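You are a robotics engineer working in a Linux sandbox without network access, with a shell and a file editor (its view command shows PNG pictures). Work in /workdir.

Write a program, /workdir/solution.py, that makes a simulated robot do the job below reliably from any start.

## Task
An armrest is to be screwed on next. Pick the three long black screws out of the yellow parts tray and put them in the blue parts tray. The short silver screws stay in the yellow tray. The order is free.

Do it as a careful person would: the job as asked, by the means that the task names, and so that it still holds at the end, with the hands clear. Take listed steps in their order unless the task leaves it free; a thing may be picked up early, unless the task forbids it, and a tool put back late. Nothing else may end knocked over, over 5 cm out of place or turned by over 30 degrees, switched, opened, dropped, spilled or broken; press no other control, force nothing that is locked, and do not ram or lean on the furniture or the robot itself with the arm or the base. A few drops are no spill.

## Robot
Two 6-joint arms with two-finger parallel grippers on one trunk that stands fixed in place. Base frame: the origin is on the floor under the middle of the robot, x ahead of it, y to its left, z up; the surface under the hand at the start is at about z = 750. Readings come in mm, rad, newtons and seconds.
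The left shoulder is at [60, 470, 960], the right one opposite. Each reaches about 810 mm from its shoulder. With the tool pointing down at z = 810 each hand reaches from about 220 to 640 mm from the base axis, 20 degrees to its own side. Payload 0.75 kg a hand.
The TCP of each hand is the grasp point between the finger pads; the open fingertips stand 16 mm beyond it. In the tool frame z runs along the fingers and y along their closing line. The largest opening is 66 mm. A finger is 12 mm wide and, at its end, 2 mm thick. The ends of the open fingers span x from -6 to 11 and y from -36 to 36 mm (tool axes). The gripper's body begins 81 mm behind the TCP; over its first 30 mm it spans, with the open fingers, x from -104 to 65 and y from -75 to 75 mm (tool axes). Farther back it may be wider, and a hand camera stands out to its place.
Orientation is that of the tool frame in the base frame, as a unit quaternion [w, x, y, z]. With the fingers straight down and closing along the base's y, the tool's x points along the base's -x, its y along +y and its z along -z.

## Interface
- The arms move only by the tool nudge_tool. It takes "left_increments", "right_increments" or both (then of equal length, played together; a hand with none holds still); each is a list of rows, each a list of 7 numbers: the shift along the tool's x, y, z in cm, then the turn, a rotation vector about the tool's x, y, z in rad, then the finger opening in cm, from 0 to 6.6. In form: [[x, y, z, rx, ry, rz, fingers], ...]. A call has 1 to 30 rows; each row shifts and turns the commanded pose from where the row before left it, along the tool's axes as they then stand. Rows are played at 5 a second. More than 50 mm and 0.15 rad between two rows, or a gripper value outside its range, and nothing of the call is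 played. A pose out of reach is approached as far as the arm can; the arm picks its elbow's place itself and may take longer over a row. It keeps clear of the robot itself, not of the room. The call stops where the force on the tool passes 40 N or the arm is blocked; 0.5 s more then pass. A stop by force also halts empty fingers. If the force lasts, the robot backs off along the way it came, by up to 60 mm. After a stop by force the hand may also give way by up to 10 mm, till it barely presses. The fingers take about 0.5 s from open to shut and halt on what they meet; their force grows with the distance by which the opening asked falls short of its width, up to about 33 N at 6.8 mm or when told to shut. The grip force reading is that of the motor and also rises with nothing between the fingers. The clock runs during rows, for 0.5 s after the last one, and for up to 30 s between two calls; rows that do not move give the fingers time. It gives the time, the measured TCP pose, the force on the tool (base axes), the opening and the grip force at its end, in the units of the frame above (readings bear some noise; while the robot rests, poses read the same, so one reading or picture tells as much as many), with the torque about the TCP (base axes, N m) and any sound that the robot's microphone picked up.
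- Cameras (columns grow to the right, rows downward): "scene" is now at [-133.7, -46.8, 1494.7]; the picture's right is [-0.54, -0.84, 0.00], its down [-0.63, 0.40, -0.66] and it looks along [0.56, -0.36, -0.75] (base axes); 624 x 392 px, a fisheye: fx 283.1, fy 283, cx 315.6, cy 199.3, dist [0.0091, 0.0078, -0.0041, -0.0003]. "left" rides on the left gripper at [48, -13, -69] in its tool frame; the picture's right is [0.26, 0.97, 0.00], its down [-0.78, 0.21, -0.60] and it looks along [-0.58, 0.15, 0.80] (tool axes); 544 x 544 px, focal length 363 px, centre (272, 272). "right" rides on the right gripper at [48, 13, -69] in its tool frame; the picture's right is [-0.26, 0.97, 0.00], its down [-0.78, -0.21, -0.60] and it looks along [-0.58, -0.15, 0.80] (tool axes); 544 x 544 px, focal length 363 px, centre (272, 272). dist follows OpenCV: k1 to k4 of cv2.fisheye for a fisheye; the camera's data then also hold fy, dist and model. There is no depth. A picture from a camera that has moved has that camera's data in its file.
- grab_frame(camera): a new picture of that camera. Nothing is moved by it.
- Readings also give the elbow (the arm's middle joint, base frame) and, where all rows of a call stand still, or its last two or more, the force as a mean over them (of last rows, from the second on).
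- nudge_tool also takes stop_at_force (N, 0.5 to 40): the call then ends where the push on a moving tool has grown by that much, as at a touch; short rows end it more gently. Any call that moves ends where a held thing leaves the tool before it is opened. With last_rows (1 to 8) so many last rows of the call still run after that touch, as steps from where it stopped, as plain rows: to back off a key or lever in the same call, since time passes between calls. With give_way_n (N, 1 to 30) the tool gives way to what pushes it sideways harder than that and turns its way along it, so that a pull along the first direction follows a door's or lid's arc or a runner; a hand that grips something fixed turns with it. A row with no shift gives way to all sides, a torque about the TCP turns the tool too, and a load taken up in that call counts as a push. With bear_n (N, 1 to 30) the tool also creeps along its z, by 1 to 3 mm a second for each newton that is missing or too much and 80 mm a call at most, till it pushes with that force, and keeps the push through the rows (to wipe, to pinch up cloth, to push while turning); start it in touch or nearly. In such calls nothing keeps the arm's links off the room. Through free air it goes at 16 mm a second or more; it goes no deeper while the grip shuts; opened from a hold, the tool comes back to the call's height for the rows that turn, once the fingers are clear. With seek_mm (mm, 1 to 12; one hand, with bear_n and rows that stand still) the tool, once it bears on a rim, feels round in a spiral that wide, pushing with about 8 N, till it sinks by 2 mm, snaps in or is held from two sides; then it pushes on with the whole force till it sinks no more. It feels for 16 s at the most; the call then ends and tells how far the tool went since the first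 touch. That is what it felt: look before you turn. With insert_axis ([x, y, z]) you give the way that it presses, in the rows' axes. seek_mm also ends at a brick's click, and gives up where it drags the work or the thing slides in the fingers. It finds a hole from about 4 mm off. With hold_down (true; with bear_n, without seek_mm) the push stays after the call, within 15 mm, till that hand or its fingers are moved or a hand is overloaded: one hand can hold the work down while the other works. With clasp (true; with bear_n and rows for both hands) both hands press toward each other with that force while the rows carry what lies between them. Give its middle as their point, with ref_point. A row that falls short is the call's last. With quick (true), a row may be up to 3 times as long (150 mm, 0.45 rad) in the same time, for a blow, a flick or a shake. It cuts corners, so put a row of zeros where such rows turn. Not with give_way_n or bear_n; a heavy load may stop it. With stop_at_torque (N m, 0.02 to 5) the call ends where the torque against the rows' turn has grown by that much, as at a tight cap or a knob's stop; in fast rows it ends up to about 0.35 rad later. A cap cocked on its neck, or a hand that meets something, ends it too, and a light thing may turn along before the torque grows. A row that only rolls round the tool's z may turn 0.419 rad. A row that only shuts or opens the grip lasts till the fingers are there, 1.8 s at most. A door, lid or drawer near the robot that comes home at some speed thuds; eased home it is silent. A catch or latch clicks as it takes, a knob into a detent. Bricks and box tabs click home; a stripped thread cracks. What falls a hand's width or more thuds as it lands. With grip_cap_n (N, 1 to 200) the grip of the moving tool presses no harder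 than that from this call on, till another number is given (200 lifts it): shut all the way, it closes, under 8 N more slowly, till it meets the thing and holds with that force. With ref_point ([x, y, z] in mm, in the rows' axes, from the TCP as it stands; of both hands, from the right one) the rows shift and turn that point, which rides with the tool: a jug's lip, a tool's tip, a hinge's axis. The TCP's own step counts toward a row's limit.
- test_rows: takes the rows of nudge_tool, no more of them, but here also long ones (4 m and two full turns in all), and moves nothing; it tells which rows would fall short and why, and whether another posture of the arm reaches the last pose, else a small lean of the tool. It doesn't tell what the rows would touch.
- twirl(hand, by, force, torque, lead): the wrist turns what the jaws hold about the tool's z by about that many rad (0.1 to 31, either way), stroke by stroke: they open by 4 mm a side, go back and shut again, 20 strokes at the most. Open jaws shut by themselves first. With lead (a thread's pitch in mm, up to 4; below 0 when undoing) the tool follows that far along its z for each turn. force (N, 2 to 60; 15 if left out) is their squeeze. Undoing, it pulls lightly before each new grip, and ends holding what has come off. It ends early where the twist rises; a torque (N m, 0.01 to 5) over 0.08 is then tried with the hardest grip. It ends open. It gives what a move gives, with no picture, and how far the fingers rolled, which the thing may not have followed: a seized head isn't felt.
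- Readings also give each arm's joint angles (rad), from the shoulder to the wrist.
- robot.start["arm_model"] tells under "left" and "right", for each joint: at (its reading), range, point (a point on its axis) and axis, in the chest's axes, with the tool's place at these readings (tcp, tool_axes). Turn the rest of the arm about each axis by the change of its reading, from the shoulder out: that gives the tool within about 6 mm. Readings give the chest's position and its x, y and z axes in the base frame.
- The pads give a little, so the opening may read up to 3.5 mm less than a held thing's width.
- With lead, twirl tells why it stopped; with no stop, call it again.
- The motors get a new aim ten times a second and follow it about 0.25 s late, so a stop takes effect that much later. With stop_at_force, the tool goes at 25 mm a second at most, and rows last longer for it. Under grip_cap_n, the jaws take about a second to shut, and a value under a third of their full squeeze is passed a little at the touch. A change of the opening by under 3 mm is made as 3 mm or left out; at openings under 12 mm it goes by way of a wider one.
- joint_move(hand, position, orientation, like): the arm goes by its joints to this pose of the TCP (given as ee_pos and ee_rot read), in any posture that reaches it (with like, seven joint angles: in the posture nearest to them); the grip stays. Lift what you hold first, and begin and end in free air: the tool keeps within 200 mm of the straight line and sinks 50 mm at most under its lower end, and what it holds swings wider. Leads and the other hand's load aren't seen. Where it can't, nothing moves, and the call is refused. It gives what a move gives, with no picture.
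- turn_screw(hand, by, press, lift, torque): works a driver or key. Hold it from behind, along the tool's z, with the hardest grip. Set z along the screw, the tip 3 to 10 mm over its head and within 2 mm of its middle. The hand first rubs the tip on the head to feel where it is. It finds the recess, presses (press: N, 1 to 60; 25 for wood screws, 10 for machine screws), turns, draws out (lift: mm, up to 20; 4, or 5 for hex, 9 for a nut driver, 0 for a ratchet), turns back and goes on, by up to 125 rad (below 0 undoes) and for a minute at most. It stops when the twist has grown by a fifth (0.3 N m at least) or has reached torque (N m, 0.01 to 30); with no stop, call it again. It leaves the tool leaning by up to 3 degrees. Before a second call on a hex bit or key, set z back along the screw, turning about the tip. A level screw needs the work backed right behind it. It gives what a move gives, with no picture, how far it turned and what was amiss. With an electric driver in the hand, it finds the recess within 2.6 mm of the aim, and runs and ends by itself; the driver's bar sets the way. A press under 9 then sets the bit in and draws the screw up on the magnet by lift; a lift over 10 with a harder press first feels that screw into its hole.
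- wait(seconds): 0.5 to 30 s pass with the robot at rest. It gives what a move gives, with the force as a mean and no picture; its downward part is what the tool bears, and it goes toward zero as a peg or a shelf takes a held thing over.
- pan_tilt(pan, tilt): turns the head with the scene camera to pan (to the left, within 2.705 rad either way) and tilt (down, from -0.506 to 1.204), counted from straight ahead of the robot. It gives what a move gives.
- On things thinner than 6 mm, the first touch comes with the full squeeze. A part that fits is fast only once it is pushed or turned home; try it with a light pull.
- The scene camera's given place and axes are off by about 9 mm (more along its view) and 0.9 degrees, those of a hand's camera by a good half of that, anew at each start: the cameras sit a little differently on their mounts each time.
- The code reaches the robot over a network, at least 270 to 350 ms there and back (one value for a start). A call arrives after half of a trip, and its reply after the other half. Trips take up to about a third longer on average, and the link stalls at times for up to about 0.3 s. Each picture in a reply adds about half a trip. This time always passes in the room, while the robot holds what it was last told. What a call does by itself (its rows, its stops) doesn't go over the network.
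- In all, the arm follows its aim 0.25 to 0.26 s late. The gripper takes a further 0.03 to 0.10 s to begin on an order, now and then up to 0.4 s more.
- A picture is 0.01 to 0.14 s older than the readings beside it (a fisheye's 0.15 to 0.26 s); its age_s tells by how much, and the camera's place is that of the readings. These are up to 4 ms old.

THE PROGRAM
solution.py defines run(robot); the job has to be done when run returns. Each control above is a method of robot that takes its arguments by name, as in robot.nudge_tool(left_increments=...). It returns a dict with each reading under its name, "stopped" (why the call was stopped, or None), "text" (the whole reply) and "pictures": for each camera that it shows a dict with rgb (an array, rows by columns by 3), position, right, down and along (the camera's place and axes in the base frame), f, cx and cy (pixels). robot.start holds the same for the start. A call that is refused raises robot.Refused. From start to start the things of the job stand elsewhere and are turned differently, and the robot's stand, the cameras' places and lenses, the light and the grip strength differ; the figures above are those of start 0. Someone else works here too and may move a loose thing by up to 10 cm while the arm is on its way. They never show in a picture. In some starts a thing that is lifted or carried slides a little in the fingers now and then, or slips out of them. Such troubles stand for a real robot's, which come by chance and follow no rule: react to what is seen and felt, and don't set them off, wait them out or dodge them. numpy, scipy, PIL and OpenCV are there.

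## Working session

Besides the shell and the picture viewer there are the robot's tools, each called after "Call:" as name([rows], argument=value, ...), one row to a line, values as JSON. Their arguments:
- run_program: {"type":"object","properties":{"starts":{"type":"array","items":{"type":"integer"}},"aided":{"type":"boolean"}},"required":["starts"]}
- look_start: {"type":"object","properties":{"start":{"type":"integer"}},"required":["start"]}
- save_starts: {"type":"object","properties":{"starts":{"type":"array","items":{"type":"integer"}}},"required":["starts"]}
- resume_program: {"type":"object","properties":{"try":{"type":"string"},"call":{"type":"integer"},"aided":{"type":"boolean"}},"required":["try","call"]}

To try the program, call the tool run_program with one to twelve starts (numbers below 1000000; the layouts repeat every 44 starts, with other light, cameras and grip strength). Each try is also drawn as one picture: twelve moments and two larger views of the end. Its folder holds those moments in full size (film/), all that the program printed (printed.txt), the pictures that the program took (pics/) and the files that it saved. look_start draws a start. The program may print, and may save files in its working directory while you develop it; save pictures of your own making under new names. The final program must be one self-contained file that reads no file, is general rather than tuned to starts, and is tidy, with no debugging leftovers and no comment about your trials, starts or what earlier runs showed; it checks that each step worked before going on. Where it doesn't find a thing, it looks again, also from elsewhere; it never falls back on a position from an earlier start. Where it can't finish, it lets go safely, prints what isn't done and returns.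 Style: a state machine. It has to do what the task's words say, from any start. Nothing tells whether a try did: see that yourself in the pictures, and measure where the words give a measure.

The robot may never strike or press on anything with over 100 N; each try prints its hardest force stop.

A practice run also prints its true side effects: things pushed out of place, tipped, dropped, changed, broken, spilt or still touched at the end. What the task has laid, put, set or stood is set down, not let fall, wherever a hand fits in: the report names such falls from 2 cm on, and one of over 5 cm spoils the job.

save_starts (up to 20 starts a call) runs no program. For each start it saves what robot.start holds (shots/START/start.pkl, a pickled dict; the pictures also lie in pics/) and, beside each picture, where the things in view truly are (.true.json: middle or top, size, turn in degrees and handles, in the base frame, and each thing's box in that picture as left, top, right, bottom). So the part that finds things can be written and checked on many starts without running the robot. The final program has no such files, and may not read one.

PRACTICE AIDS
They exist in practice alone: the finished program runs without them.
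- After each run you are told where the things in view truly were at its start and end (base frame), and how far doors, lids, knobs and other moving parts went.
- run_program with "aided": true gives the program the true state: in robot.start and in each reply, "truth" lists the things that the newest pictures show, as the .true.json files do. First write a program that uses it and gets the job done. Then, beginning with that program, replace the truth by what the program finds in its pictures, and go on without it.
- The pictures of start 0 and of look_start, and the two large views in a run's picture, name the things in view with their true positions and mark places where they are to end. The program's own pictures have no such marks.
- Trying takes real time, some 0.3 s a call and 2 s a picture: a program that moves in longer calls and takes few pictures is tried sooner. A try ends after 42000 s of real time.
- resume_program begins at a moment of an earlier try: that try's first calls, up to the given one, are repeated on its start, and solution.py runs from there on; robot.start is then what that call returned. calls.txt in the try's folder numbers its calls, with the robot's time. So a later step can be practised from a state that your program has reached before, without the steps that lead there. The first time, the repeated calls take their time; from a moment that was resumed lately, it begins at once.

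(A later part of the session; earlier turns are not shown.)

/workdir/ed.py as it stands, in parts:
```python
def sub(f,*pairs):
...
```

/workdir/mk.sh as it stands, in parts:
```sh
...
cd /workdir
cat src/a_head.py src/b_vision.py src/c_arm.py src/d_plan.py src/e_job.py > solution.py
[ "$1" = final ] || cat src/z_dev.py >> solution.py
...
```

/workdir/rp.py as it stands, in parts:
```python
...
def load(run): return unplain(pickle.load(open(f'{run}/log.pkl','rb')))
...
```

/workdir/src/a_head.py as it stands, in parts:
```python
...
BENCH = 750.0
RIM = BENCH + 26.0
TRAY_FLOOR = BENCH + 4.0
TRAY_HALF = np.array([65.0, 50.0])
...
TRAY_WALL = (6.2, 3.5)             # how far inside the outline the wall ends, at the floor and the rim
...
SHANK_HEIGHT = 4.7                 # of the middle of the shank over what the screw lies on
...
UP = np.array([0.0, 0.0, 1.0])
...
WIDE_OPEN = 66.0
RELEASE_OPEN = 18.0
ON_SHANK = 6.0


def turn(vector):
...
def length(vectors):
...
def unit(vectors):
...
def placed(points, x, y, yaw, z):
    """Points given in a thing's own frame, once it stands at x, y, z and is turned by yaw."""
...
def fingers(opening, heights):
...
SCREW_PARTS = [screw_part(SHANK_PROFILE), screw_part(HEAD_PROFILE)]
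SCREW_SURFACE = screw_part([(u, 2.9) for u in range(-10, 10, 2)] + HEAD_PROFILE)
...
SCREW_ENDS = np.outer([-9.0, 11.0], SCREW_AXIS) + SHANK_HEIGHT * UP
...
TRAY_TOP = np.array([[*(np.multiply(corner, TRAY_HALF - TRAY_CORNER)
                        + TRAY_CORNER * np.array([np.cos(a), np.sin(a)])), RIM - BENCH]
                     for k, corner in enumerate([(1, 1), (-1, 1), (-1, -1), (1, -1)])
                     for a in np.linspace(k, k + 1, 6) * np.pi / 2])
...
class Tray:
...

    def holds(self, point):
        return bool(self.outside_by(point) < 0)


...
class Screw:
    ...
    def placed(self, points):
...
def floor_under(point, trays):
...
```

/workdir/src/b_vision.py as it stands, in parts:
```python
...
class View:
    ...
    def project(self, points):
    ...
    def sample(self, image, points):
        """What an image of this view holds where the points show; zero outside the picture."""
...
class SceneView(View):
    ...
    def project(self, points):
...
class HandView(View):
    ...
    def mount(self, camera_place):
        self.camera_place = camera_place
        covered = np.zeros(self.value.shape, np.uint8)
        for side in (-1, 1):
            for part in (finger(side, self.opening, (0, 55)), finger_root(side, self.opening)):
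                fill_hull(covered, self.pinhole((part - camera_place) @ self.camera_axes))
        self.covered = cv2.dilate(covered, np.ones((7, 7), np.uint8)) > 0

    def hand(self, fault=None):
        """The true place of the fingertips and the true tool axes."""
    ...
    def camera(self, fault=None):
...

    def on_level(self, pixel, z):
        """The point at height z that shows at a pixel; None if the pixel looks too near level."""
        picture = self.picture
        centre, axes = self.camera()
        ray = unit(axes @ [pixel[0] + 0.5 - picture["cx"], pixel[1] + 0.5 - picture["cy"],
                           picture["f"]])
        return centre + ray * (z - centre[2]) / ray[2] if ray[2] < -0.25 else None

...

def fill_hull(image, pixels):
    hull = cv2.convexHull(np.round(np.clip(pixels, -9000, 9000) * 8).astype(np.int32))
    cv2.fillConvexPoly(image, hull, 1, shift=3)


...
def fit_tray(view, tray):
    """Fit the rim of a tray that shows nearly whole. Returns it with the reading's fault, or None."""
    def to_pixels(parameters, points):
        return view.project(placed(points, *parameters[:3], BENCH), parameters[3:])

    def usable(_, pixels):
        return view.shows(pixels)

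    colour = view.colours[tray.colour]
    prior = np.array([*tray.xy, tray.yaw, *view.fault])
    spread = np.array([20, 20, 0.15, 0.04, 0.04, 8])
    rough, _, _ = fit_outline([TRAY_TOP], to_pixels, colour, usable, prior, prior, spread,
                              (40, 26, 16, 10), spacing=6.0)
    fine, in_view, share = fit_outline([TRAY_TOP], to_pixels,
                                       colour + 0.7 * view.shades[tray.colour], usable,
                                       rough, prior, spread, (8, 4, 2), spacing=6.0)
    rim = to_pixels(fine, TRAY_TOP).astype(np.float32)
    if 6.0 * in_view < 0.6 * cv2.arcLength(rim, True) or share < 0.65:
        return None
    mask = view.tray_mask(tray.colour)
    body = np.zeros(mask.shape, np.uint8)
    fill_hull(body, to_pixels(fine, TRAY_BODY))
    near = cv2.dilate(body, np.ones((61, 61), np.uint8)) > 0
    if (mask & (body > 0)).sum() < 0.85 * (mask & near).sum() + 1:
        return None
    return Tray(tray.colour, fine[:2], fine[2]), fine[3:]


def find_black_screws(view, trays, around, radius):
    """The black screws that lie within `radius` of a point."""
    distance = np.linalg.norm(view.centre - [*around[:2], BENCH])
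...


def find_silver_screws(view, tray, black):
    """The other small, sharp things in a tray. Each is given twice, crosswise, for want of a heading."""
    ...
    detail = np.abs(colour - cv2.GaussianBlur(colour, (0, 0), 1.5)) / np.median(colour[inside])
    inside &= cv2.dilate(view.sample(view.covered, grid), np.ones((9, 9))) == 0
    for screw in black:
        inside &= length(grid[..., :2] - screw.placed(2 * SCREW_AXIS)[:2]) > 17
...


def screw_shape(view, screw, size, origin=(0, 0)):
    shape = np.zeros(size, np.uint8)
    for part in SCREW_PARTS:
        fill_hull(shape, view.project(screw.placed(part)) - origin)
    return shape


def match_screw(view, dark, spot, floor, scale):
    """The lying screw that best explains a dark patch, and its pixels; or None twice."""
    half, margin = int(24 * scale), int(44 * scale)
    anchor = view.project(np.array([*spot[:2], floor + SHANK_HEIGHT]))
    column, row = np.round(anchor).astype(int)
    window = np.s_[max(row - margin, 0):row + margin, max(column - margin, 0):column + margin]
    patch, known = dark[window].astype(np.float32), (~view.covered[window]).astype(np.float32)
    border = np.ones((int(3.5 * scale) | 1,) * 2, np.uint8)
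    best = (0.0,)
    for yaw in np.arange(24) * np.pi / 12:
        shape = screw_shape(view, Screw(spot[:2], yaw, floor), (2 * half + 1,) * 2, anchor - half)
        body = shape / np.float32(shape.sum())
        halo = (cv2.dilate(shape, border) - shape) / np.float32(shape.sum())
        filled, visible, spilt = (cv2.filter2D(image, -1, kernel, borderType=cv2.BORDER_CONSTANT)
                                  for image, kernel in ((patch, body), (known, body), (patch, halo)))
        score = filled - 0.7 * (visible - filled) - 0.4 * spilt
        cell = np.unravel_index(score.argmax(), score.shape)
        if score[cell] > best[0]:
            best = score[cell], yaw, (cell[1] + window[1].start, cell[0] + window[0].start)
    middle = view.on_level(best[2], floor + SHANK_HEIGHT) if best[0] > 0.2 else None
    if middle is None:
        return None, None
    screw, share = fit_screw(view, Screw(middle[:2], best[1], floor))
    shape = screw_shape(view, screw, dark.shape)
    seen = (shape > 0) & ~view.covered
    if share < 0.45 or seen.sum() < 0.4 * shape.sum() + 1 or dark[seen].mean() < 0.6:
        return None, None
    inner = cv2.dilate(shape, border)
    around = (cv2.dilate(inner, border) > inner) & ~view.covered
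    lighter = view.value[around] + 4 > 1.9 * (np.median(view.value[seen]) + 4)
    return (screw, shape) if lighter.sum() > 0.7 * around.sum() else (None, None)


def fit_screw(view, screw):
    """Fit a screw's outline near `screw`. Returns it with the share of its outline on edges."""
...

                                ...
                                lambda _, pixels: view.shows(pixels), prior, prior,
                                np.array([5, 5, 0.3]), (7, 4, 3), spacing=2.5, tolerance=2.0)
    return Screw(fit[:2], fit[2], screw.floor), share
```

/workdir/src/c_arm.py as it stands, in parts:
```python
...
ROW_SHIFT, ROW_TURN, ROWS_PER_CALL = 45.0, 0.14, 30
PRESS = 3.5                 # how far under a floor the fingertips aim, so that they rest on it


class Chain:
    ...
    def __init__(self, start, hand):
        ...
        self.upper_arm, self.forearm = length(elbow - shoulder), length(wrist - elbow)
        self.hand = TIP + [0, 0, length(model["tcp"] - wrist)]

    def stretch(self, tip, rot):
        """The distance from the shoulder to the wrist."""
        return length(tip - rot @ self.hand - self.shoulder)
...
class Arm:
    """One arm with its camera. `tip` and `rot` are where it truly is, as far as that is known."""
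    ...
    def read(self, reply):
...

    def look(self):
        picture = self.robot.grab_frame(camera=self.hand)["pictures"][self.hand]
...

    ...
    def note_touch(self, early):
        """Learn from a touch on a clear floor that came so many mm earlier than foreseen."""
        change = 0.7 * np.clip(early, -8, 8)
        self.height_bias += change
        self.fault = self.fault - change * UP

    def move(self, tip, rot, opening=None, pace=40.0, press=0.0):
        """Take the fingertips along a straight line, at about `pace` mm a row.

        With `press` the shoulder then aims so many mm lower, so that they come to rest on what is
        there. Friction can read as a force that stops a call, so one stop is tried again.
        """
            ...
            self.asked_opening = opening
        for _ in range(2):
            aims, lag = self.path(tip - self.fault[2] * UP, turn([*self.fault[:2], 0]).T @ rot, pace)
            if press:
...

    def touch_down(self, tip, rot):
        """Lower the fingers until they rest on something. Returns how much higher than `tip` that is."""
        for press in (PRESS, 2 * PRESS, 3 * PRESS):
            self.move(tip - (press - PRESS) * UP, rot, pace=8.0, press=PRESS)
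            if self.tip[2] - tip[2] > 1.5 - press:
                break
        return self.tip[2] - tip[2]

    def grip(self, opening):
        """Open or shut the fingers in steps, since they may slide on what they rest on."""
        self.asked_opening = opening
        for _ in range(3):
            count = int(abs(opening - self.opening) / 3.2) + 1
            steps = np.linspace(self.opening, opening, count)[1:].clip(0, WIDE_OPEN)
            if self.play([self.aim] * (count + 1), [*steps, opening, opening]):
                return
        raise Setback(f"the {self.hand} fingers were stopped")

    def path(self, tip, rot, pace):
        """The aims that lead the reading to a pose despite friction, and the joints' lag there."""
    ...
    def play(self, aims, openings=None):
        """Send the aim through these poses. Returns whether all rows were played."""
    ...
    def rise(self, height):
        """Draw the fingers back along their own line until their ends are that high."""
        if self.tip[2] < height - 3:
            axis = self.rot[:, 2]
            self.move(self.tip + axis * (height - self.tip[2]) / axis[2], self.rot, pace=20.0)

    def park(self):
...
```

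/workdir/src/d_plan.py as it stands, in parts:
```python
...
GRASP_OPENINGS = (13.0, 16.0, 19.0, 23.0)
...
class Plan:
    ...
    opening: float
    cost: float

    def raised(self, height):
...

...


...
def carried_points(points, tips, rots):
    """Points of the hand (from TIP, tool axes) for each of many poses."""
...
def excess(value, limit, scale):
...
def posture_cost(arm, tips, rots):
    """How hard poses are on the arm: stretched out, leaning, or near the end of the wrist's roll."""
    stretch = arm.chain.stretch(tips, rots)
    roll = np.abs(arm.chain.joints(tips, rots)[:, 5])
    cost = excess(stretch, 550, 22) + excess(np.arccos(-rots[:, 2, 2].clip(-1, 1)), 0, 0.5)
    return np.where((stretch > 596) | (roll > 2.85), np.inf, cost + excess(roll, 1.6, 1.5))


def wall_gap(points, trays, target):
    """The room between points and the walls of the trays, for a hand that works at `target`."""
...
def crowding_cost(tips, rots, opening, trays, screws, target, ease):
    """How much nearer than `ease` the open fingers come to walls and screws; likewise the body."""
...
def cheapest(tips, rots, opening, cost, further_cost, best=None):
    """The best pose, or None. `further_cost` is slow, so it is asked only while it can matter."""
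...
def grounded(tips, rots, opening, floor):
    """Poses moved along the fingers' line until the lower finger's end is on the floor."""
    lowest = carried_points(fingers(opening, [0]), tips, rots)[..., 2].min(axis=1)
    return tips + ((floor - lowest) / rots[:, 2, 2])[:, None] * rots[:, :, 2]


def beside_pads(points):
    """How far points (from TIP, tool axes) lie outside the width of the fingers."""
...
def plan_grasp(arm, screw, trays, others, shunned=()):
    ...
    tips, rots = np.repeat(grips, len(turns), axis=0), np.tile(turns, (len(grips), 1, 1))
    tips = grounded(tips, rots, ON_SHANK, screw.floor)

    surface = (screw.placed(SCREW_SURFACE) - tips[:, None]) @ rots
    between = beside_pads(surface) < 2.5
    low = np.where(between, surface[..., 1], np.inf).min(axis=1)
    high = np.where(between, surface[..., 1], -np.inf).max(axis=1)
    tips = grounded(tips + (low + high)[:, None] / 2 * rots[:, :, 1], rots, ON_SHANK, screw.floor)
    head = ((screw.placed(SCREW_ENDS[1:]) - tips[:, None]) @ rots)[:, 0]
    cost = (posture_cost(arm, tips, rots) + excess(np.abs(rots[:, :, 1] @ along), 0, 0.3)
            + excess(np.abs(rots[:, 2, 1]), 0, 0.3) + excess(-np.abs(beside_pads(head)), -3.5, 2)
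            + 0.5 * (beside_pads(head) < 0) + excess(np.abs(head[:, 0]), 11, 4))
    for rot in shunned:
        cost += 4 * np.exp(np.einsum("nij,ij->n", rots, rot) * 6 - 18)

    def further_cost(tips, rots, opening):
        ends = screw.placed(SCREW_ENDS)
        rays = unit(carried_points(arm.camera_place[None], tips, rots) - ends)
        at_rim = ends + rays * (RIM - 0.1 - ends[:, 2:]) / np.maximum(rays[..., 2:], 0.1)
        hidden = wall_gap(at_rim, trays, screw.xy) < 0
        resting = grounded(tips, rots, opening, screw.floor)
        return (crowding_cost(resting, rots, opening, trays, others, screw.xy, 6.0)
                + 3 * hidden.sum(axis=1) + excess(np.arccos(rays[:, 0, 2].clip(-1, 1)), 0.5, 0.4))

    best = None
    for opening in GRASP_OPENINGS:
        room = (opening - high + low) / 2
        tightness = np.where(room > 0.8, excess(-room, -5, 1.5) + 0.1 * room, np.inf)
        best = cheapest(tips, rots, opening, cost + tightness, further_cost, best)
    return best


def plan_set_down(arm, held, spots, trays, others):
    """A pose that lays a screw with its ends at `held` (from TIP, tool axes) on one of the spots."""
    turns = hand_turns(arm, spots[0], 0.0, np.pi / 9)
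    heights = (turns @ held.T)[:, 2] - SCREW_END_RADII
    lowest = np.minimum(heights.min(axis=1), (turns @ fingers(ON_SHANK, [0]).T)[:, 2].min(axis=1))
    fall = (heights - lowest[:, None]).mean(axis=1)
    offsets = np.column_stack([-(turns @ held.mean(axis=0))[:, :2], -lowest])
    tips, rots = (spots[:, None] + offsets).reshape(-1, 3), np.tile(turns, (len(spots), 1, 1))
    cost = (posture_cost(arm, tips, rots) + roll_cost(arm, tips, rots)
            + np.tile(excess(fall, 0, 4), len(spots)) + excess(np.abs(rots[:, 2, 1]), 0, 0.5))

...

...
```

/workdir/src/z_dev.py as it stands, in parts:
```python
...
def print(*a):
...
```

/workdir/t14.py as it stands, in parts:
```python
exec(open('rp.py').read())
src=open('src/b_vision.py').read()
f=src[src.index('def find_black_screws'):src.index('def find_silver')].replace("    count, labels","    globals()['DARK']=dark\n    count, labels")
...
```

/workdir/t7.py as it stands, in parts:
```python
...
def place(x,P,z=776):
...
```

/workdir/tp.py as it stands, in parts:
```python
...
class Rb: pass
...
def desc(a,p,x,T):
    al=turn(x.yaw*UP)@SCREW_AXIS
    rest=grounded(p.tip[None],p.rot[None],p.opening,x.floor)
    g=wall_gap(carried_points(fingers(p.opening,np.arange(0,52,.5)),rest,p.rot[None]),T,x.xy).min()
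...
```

```bash
cd /workdir && python - <<'EOF'
from ed import sub
sub('src/a_head.py','ON_SHANK = 6.0\n','ON_SHANK, ON_HEAD = 6.0, 12.0\n',
'''    def holds(self, point):''','''    def mouth(self, margin):
        """The inner edge of the rim, drawn in by a margin."""
        inset = (TRAY_WALL[1] + margin) / TRAY_HALF
        return placed(TRAY_TOP * np.append(1 - inset, 1), *self.xy, self.yaw, BENCH)

    def holds(self, point):''')
s=open('src/b_vision.py').read()
a=s.index('def find_black_screws'); b=s.index('def find_silver_screws')
s=s[:a]+'''def dark_patches(view, around):
    """How much darker than its ground each pixel is, for things of a screw's width near a place."""
    size = int(16 * view.scale_at(np.append(around, BENCH))) | 1
    ground = cv2.morphologyEx(view.value, cv2.MORPH_CLOSE,
                              cv2.getStructuringElement(cv2.MORPH_ELLIPSE, (size, size)))
    return np.clip((0.7 - (view.value + 2) / (ground + 2)) / 0.25, 0, 1) * ~view.covered


def find_black_screws(view, trays, around, radius):
    """The black screws that lie within `radius` of a place."""
    dark = dark_patches(view, around)
    count, labels, boxes, middles = cv2.connectedComponentsWithStats((dark > 0.5).astype(np.uint8))
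    screws = []
    for label in range(1, count):
        spot = view.on_level(middles[label], TRAY_FLOOR + SHANK_HEIGHT)
        if spot is None or length(spot[:2] - around) > radius:
            continue
        scale = view.scale_at(spot)
        if not 45 < boxes[label, cv2.CC_STAT_AREA] / scale ** 2 < 900:
            continue
        left = grown(labels == label, 2) * dark
        while left.sum() / scale ** 2 > 45:
            guess = Screw(spot[:2], 0.0, floor_under(spot, trays))
            screw = match_screw(view, left, guess, np.arange(24) * np.pi / 12)
            if screw is None or not stands_out(view, screw):
                break
            left = left * ~grown(screw_shape(view, screw, dark.shape), 2)
            if all(length(screw.xy - other.xy) > 5 for other in screws):
                screws.append(screw)
    return screws


def track_screw(view, last, trays):
    """A known screw in a close view, where a wall or a finger may hide much of it; or None."""
    for tray in trays:
        if tray.holds(last.xy):
            view.keep_to(tray.mouth(2.0))
    screw = match_screw(view, dark_patches(view, last.xy), last, np.linspace(-0.3, 0.3, 5))
    return screw if screw and length(screw.xy - last.xy) < 16 else None


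'''+s[b:]
a=s.index('def screw_shape')
s=s[:a]+'''def screw_shape(view, screw, size, origin=(0, 0)):
    shape = np.zeros(size, np.uint8)
    for part in SCREW_PARTS:
        fill_hull(shape, view.project(screw.placed(part)) - origin)
    return shape > 0


def match_screw(view, dark, guess, turns):
    """The lying screw near `guess`, turned by one of `turns`, that best explains what is dark."""
    middle = guess.placed(SHANK_HEIGHT * UP)
    anchor, scale = view.project(middle), view.scale_at(middle)
    half, margin = int(24 * scale), int(44 * scale)
    column, row = np.round(anchor).astype(int)
    if not (0 <= row < dark.shape[0] and 0 <= column < dark.shape[1]):
        return None
    window = np.s_[max(row - margin, 0):row + margin, max(column - margin, 0):column + margin]
    patch, known = dark[window].astype(np.float32), (~view.covered[window]).astype(np.float32)
    rows, columns = np.mgrid[:dark.shape[0], :dark.shape[1]][(slice(None), *window)]
    away = np.hypot(rows - row, columns - column) / scale
    best = (0.0,)
    for yaw in guess.yaw + turns:
        shape = screw_shape(view, replace(guess, yaw=yaw), (2 * half + 1,) * 2, anchor - half)
        body, halo = (part / np.float32(shape.sum())
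                      for part in (shape, grown(shape, 1.75 * scale) & ~shape))
        filled, visible, spilt = (cv2.filter2D(image, -1, kernel, borderType=cv2.BORDER_CONSTANT)
                                  for image, kernel in ((patch, body), (known, body), (patch, halo)))
        score = filled - 0.7 * (visible - filled) - 0.4 * spilt - (away / 35) ** 2
        cell = np.unravel_index(score.argmax(), score.shape)
        if score[cell] > best[0]:
            best = score[cell], yaw, (columns[cell], rows[cell])
    middle = view.on_level(best[2], middle[2]) if best[0] > 0.15 else None
    if middle is None:
        return None
    screw, share = fit_screw(view, Screw(middle[:2], best[1], guess.floor))
    shape = screw_shape(view, screw, dark.shape)
    seen = shape & ~view.covered
    if share < 0.45 or seen.sum() < 0.25 * shape.sum() + 1 or dark[seen].mean() < 0.6:
        return None
    return screw


def stands_out(view, screw):
    """Whether most of a screw shows, with much lighter ground around it, unlike a shadow or a slot."""
    shape = screw_shape(view, screw, view.value.shape)
    scale = view.scale_at(np.append(screw.xy, screw.floor))
    seen = shape & ~view.covered
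    around = grown(shape, 3.5 * scale) & ~grown(shape, 1.75 * scale) & ~view.covered
    lighter = view.value[around] + 4 > 1.9 * (np.median(view.value[seen]) + 4)
    return seen.sum() > 0.55 * shape.sum() and lighter.sum() > 0.65 * around.sum()


'''+s[s.index('def fit_screw'):]
open('src/b_vision.py','w').write(s)
sub('src/b_vision.py',
'''        self.covered = cv2.dilate(covered, np.ones((7, 7), np.uint8)) > 0
''','''        self.covered = grown(covered, 3)

    def keep_to(self, corners):
        """Count all that does not show through an opening as hidden."""
        opening = np.zeros(self.value.shape, np.uint8)
        fill_hull(opening, self.project(corners))
        self.covered = self.covered | (opening == 0)
''',
'''    def on_level(self''','''    def scale_at(self, point):
        """How many pixels a millimetre takes up at a point."""
        centre, axes = self.camera()
        return self.picture["f"] / max((point - centre) @ axes[:, 2], 50.0)

    def on_level(self''',
'def fill_hull(','''def grown(mask, pixels):
    return cv2.dilate(mask.astype(np.uint8), np.ones((2 * int(pixels) + 1,) * 2, np.uint8)) > 0


def fill_hull(''',
'    near = cv2.dilate(body, np.ones((61, 61), np.uint8)) > 0\n','',
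'0.85 * (mask & near).sum() + 1','0.85 * (mask & grown(body, 30)).sum() + 1',
'    inside &= cv2.dilate(view.sample(view.covered, grid), np.ones((9, 9))) == 0\n','    inside &= ~grown(view.sample(view.covered, grid) > 0, 4)\n',
'np.array([5, 5, 0.3]), (7, 4, 3)','np.array([5, 5, 0.15]), (7, 4, 3)')
sub('src/c_arm.py',
'''length(model["tcp"] - wrist)]
''','''length(model["tcp"] - wrist)]
        self.lowest_shoulder = (np.arccos(unit(elbow - shoulder)[2])
                                + model["range"][1][1] - model["at"][1])
''',
'''    def look(self):''','''    def as_read(self, tips, rots):
        """What the arm reads when it truly is at one pose or many."""
        return tips - self.fault[2] * UP, turn([*self.fault[:2], 0]).T @ rots

    def look(self):''',
'self.path(tip - self.fault[2] * UP, turn([*self.fault[:2], 0]).T @ rot, pace)','self.path(*self.as_read(tip, rot), pace)',
'PRESS = 3.5 ','PRESS = 5.0 ',
'''        change = 0.7 * np.clip(early, -8, 8)
''','''        change = np.clip(early - np.clip(early, -1.5, 1.5), -7, 7)
''',
'''        for press in (PRESS, 2 * PRESS, 3 * PRESS):
            self.move(tip - (press - PRESS) * UP, rot, pace=8.0, press=PRESS)
            if self.tip[2] - tip[2] > 1.5 - press:
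                break
        return self.tip[2] - tip[2]
''','''        for depth in (0.0, 4.0, 8.0):
            self.move(tip - depth * UP, rot, pace=8.0, press=PRESS)
            early = self.tip[2] - tip[2] + GIVE
            if early > GIVE + 1.7 - PRESS - depth:
                break
        return early
''',
'so that they rest on it\n','so that they rest on it\nGIVE = 1.5                  # and how far the reading then follows them under it\n',
'''    def grip(self, opening):
        """Open or shut the fingers in steps, since they may slide on what they rest on."""
''','''    def grip(self, opening, sway=0.0):
        """Open or shut the fingers in steps.

        A finger that slides on a light tray takes it along. So the wrist can swing the fingertips by
        up to `sway` mm along their closing line, in step with that finger, which then stays put.
        """
''',
'''        for _ in range(3):
            count = int(abs(opening - self.opening) / 3.2) + 1
            steps = np.linspace(self.opening, opening, count)[1:].clip(0, WIDE_OPEN)
            if self.play([self.aim] * (count + 1), [*steps, opening, opening]):
                return
''','''        for sway in (sway, 0.0, 0.0):
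            count = int(abs(opening - self.opening) / 3.2) + 1
            steps = [*np.linspace(self.opening, opening, count).clip(0, WIDE_OPEN)[1:], opening, opening]
            (tip, rot), hand = self.aim, self.chain.hand
            shifts = np.sign(sway) * np.minimum(np.abs(self.opening - np.array(steps)) / 2 + 1, abs(sway))
            swung = [rot @ turn([-shift / hand[2], 0, 0]) for shift in shifts]
            if self.play([(tip + (now - rot) @ hand, now) for now in swung], steps):
                return
''',
'''        """Draw the fingers back along their own line until their ends are that high."""
        if self.tip[2] < height - 3:
            axis = self.rot[:, 2]
            self.move(self.tip + axis * (height - self.tip[2]) / axis[2], self.rot, pace=20.0)
''','''        """Lift the fingertips straight up to a height, without bending the elbow."""
        if self.tip[2] < height - 3:
            tip = np.append(self.tip[:2], height)
            outward = unit((tip - self.chain.shoulder) * [1, 1, 0])
            bend = self.chain.stretch(self.tip, self.rot) - self.chain.stretch(tip, self.rot)
            self.move(tip + (bend + 0.5) * outward, self.rot, pace=20.0)
''',
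'''        there. Friction can read as a force that stops a call, so one stop is tried again.''','''        there. Friction can read as a force that stops a call, so a stopped move is tried again.''',
'''        for _ in range(2):
            aims, lag''','''        for _ in range(2 if tip[2] < self.tip[2] - 5 else 4):
            aims, lag''')
sub('src/d_plan.py',
'''    stretch = arm.chain.stretch(tips, rots)
    roll = np.abs(arm.chain.joints(tips, rots)[:, 5])
    cost = excess(stretch, 550, 22) + excess(np.arccos(-rots[:, 2, 2].clip(-1, 1)), 0, 0.5)
    return np.where((stretch > 596) | (roll > 2.85), np.inf, cost + excess(roll, 1.6, 1.5))
''','''    read = arm.as_read(tips, rots)
    stretch, joints = arm.chain.stretch(*read), arm.chain.joints(*read)
    spare, roll = arm.chain.lowest_shoulder - joints[:, 1], np.abs(joints[:, 5])
    cost = (excess(stretch, 550, 25) + excess(stretch, 580, 8) + excess(-spare, -0.07, 0.03)
            + excess(np.arccos(-rots[:, 2, 2].clip(-1, 1)), 0, 0.5) + excess(roll, 1.6, 1.5))
    return np.where((stretch < 596) & (spare > 0.025) & (roll < 2.85), cost, np.inf)
''',
'    cost: float\n','    cost: float\n',
'''    """Poses moved along the fingers' line until the lower finger's end is on the floor."""
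    lowest = carried_points(fingers(opening, [0]), tips, rots)[..., 2].min(axis=1)
    return tips + ((floor - lowest) / rots[:, 2, 2])[:, None] * rots[:, :, 2]
''','''    """One pose or many, moved along the fingers' line until the lower one's end is on the floor."""
    drop = 5.0 * np.abs(rots[..., 2, 0]) + (opening / 2 + 1.7) * np.abs(rots[..., 2, 1])
    return tips + ((floor + drop - tips[..., 2]) / rots[..., 2, 2])[..., None] * rots[..., 2]
''')
s=open('src/d_plan.py').read()
a=s.index('    tips = grounded(tips, rots, ON_SHANK, screw.floor)\n'); b=s.index('def plan_set_down')
s=s[:a]+'''    tips = grounded(tips, rots, ON_SHANK, screw.floor)

    def from_hand(points):
        return (screw.placed(points) - tips[:, None]) @ rots

    surface = from_hand(SCREW_SURFACE)
    between = beside_pads(surface) < 2.5
    low = np.where(between, surface[..., 1], np.inf).min(axis=1)
    high = np.where(between, surface[..., 1], -np.inf).max(axis=1)
    tips += (low + high)[:, None] / 2 * rots[:, :, 1]
    head = from_hand(SCREW_ENDS[1:])[:, 0]
    on_head = beside_pads(head) < 0
    tips = grounded(tips, rots, np.where(on_head, ON_HEAD, ON_SHANK), screw.floor)
    axis = from_hand(np.linspace(*SCREW_ENDS, 11))
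    depths = np.where(beside_pads(axis) < 0, -axis[..., 2], 0)
    depth = np.where(on_head, depths[:, -1] - 0.7, depths.max(axis=1))
    cost = (excess(np.abs(rots[:, :, 1] @ along), 0, 0.3) + excess(np.abs(rots[:, 2, 1]), 0, 0.4)
            + np.where(depth > 1.5, excess(-depth, -4.2, 0.9), np.inf) + 0.5 * on_head
            + excess(-np.abs(beside_pads(head)), -3.5, 2) + excess(np.abs(head[:, 0]), 11, 4))
    for rot in shunned:
        cost += 3 * np.exp(np.einsum("nij,ij->n", rots, rot) * 6 - 18)

    def further_cost(tips, rots, opening):
        ends = screw.placed(SCREW_ENDS)
        rays = unit(carried_points(arm.camera_place[None], tips, rots) - ends)
        at_rim = ends + rays * (RIM - 0.1 - ends[:, 2:]) / np.maximum(rays[..., 2:], 0.1)
        hidden = wall_gap(at_rim, trays, screw.xy) < [0, 3]
        return (crowding_cost(tips, rots, opening, trays, others, screw.xy, 6.0)
                + hidden @ [2, 8] + 12 * hidden.all(axis=1)
                + excess(np.arccos(rays[:, 0, 2].clip(-1, 1)), 0.5, 0.4))

    best = None
    for opening in GRASP_OPENINGS:
        resting, room = grounded(tips, rots, opening, screw.floor), (opening - high + low) / 2
        tightness = np.where(room > 0.8, excess(-room, -5, 1.5) + 0.1 * room, np.inf)
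        total = cost + tightness + posture_cost(arm, resting, rots)
        best = cheapest(resting, rots, opening, total, further_cost, best)
    return best


'''+s[b:]
open('src/d_plan.py','w').write(s)
s=open('tp.py').read()
s=s.replace("rest=grounded(p.tip[None],p.rot[None],p.opening,x.floor)","rest=p.tip[None]")
open('tp.py','w').write(s)
EOF
python - <<'EOF'
exec(open('/workdir/tp.py').read().split("if __name__")[0])
rb=Rb();rb.start=pickle.load(open('shots/5/start.pkl','rb'))
for h in('left','right'): a=Arm(rb,h);print(a.chain.lowest_shoulder,rb.start['arm_model'][h]['range'][1],a.chain.joints(a.tip,a.rot)[1]-rb.start[h+'_joint angles'][1])
EOF
(python tp2.py std > o1.txt &  python tp.py 3 5 10 19 23 > o2.txt; wait); cat o1.txt o2.txt
```

```text
1.417822238120042 [-1.81514, 1.22173] 0.19689846430513103
1.417581962111389 [-1.81514, 1.22173] 0.19501054752592417
0:2/2/1 1:4/4/3 2:5/9/4 3:5/5/4 4:3/4/2 5:5/9/4 6:2/2/2 7:1/1/1 8:3/3/3 9:1/1/1 10:7/10/8 11:1/1/1 12:5/5/4 13:1/1/1 14:5/4/4 15:5/9/4 16:1/1/1 17:5/4/3 18:1/1/1 19:5/9/4 20:1/2/2 21:6/5/5 22:5/9/3 23:6/10/7 24:2/3/2 25:1/2/1 26:6/6/5 27:5/5/4 28:3/3/2 29:5/5/4 30:1/2/1 31:2/3/2 32:1/1/1 33:5/9/4 34:5/9/4 35:2/2/1 36:1/1/1 37:5/5/4 38:1/1/1 39:5/4/3 40:5/10/4 41:5/9/3 42:5/9/4 43:4/4/3
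 3 l:  4.9(l20 b7 a0 s11 o23 g3 D566)  4.7(l16 b3 a19 s11 o23 g4 D579)  4.4(l32 b32 a6 s0 o19 g10 D566) put 13.1 r: - - - put  0.0  2.1
 5 l: - - - put  2.0 r:  5.3(l36 b32 a9 s2 o23 g8 D575)  9.2(l20 b9 a19 s11 o19 g3 D586)  4.0(l32 b4 a10 s1 o19 g16 D577) put  0.0  2.1
10 l:  6.9(l24 b8 a10 s11 o23 g5 D585) 10.2(l24 b3 a10 s12 o19 g1 D583)  7.9(l36 b36 a5 s0 o19 g6 D584) put  1.3 r: - - - put  0.5  1.9
19 l:  9.0(l28 b0 a10 s12 o19 g3 D575) 11.0(l24 b5 a29 s11 o23 g3 D586)  7.3(l36 b36 a5 s0 o19 g5 D575) put  2.3 r:  5.0(l36 b34 a1 s2 o23 g11 D573)  8.9(l24 b8 a29 s10 o23 g2 D572)  3.7(l32 b5 a10 s0 o19 g17 D575) put  0.0  2.3
23 l:  5.9(l24 b7 a10 s11 o23 g5 D580)  9.8(l20 b1 a20 s11 o23 g3 D587)  6.6(l36 b36 a6 s0 o19 g6 D579) put  5.1 r: - - - put  0.0  2.3
```

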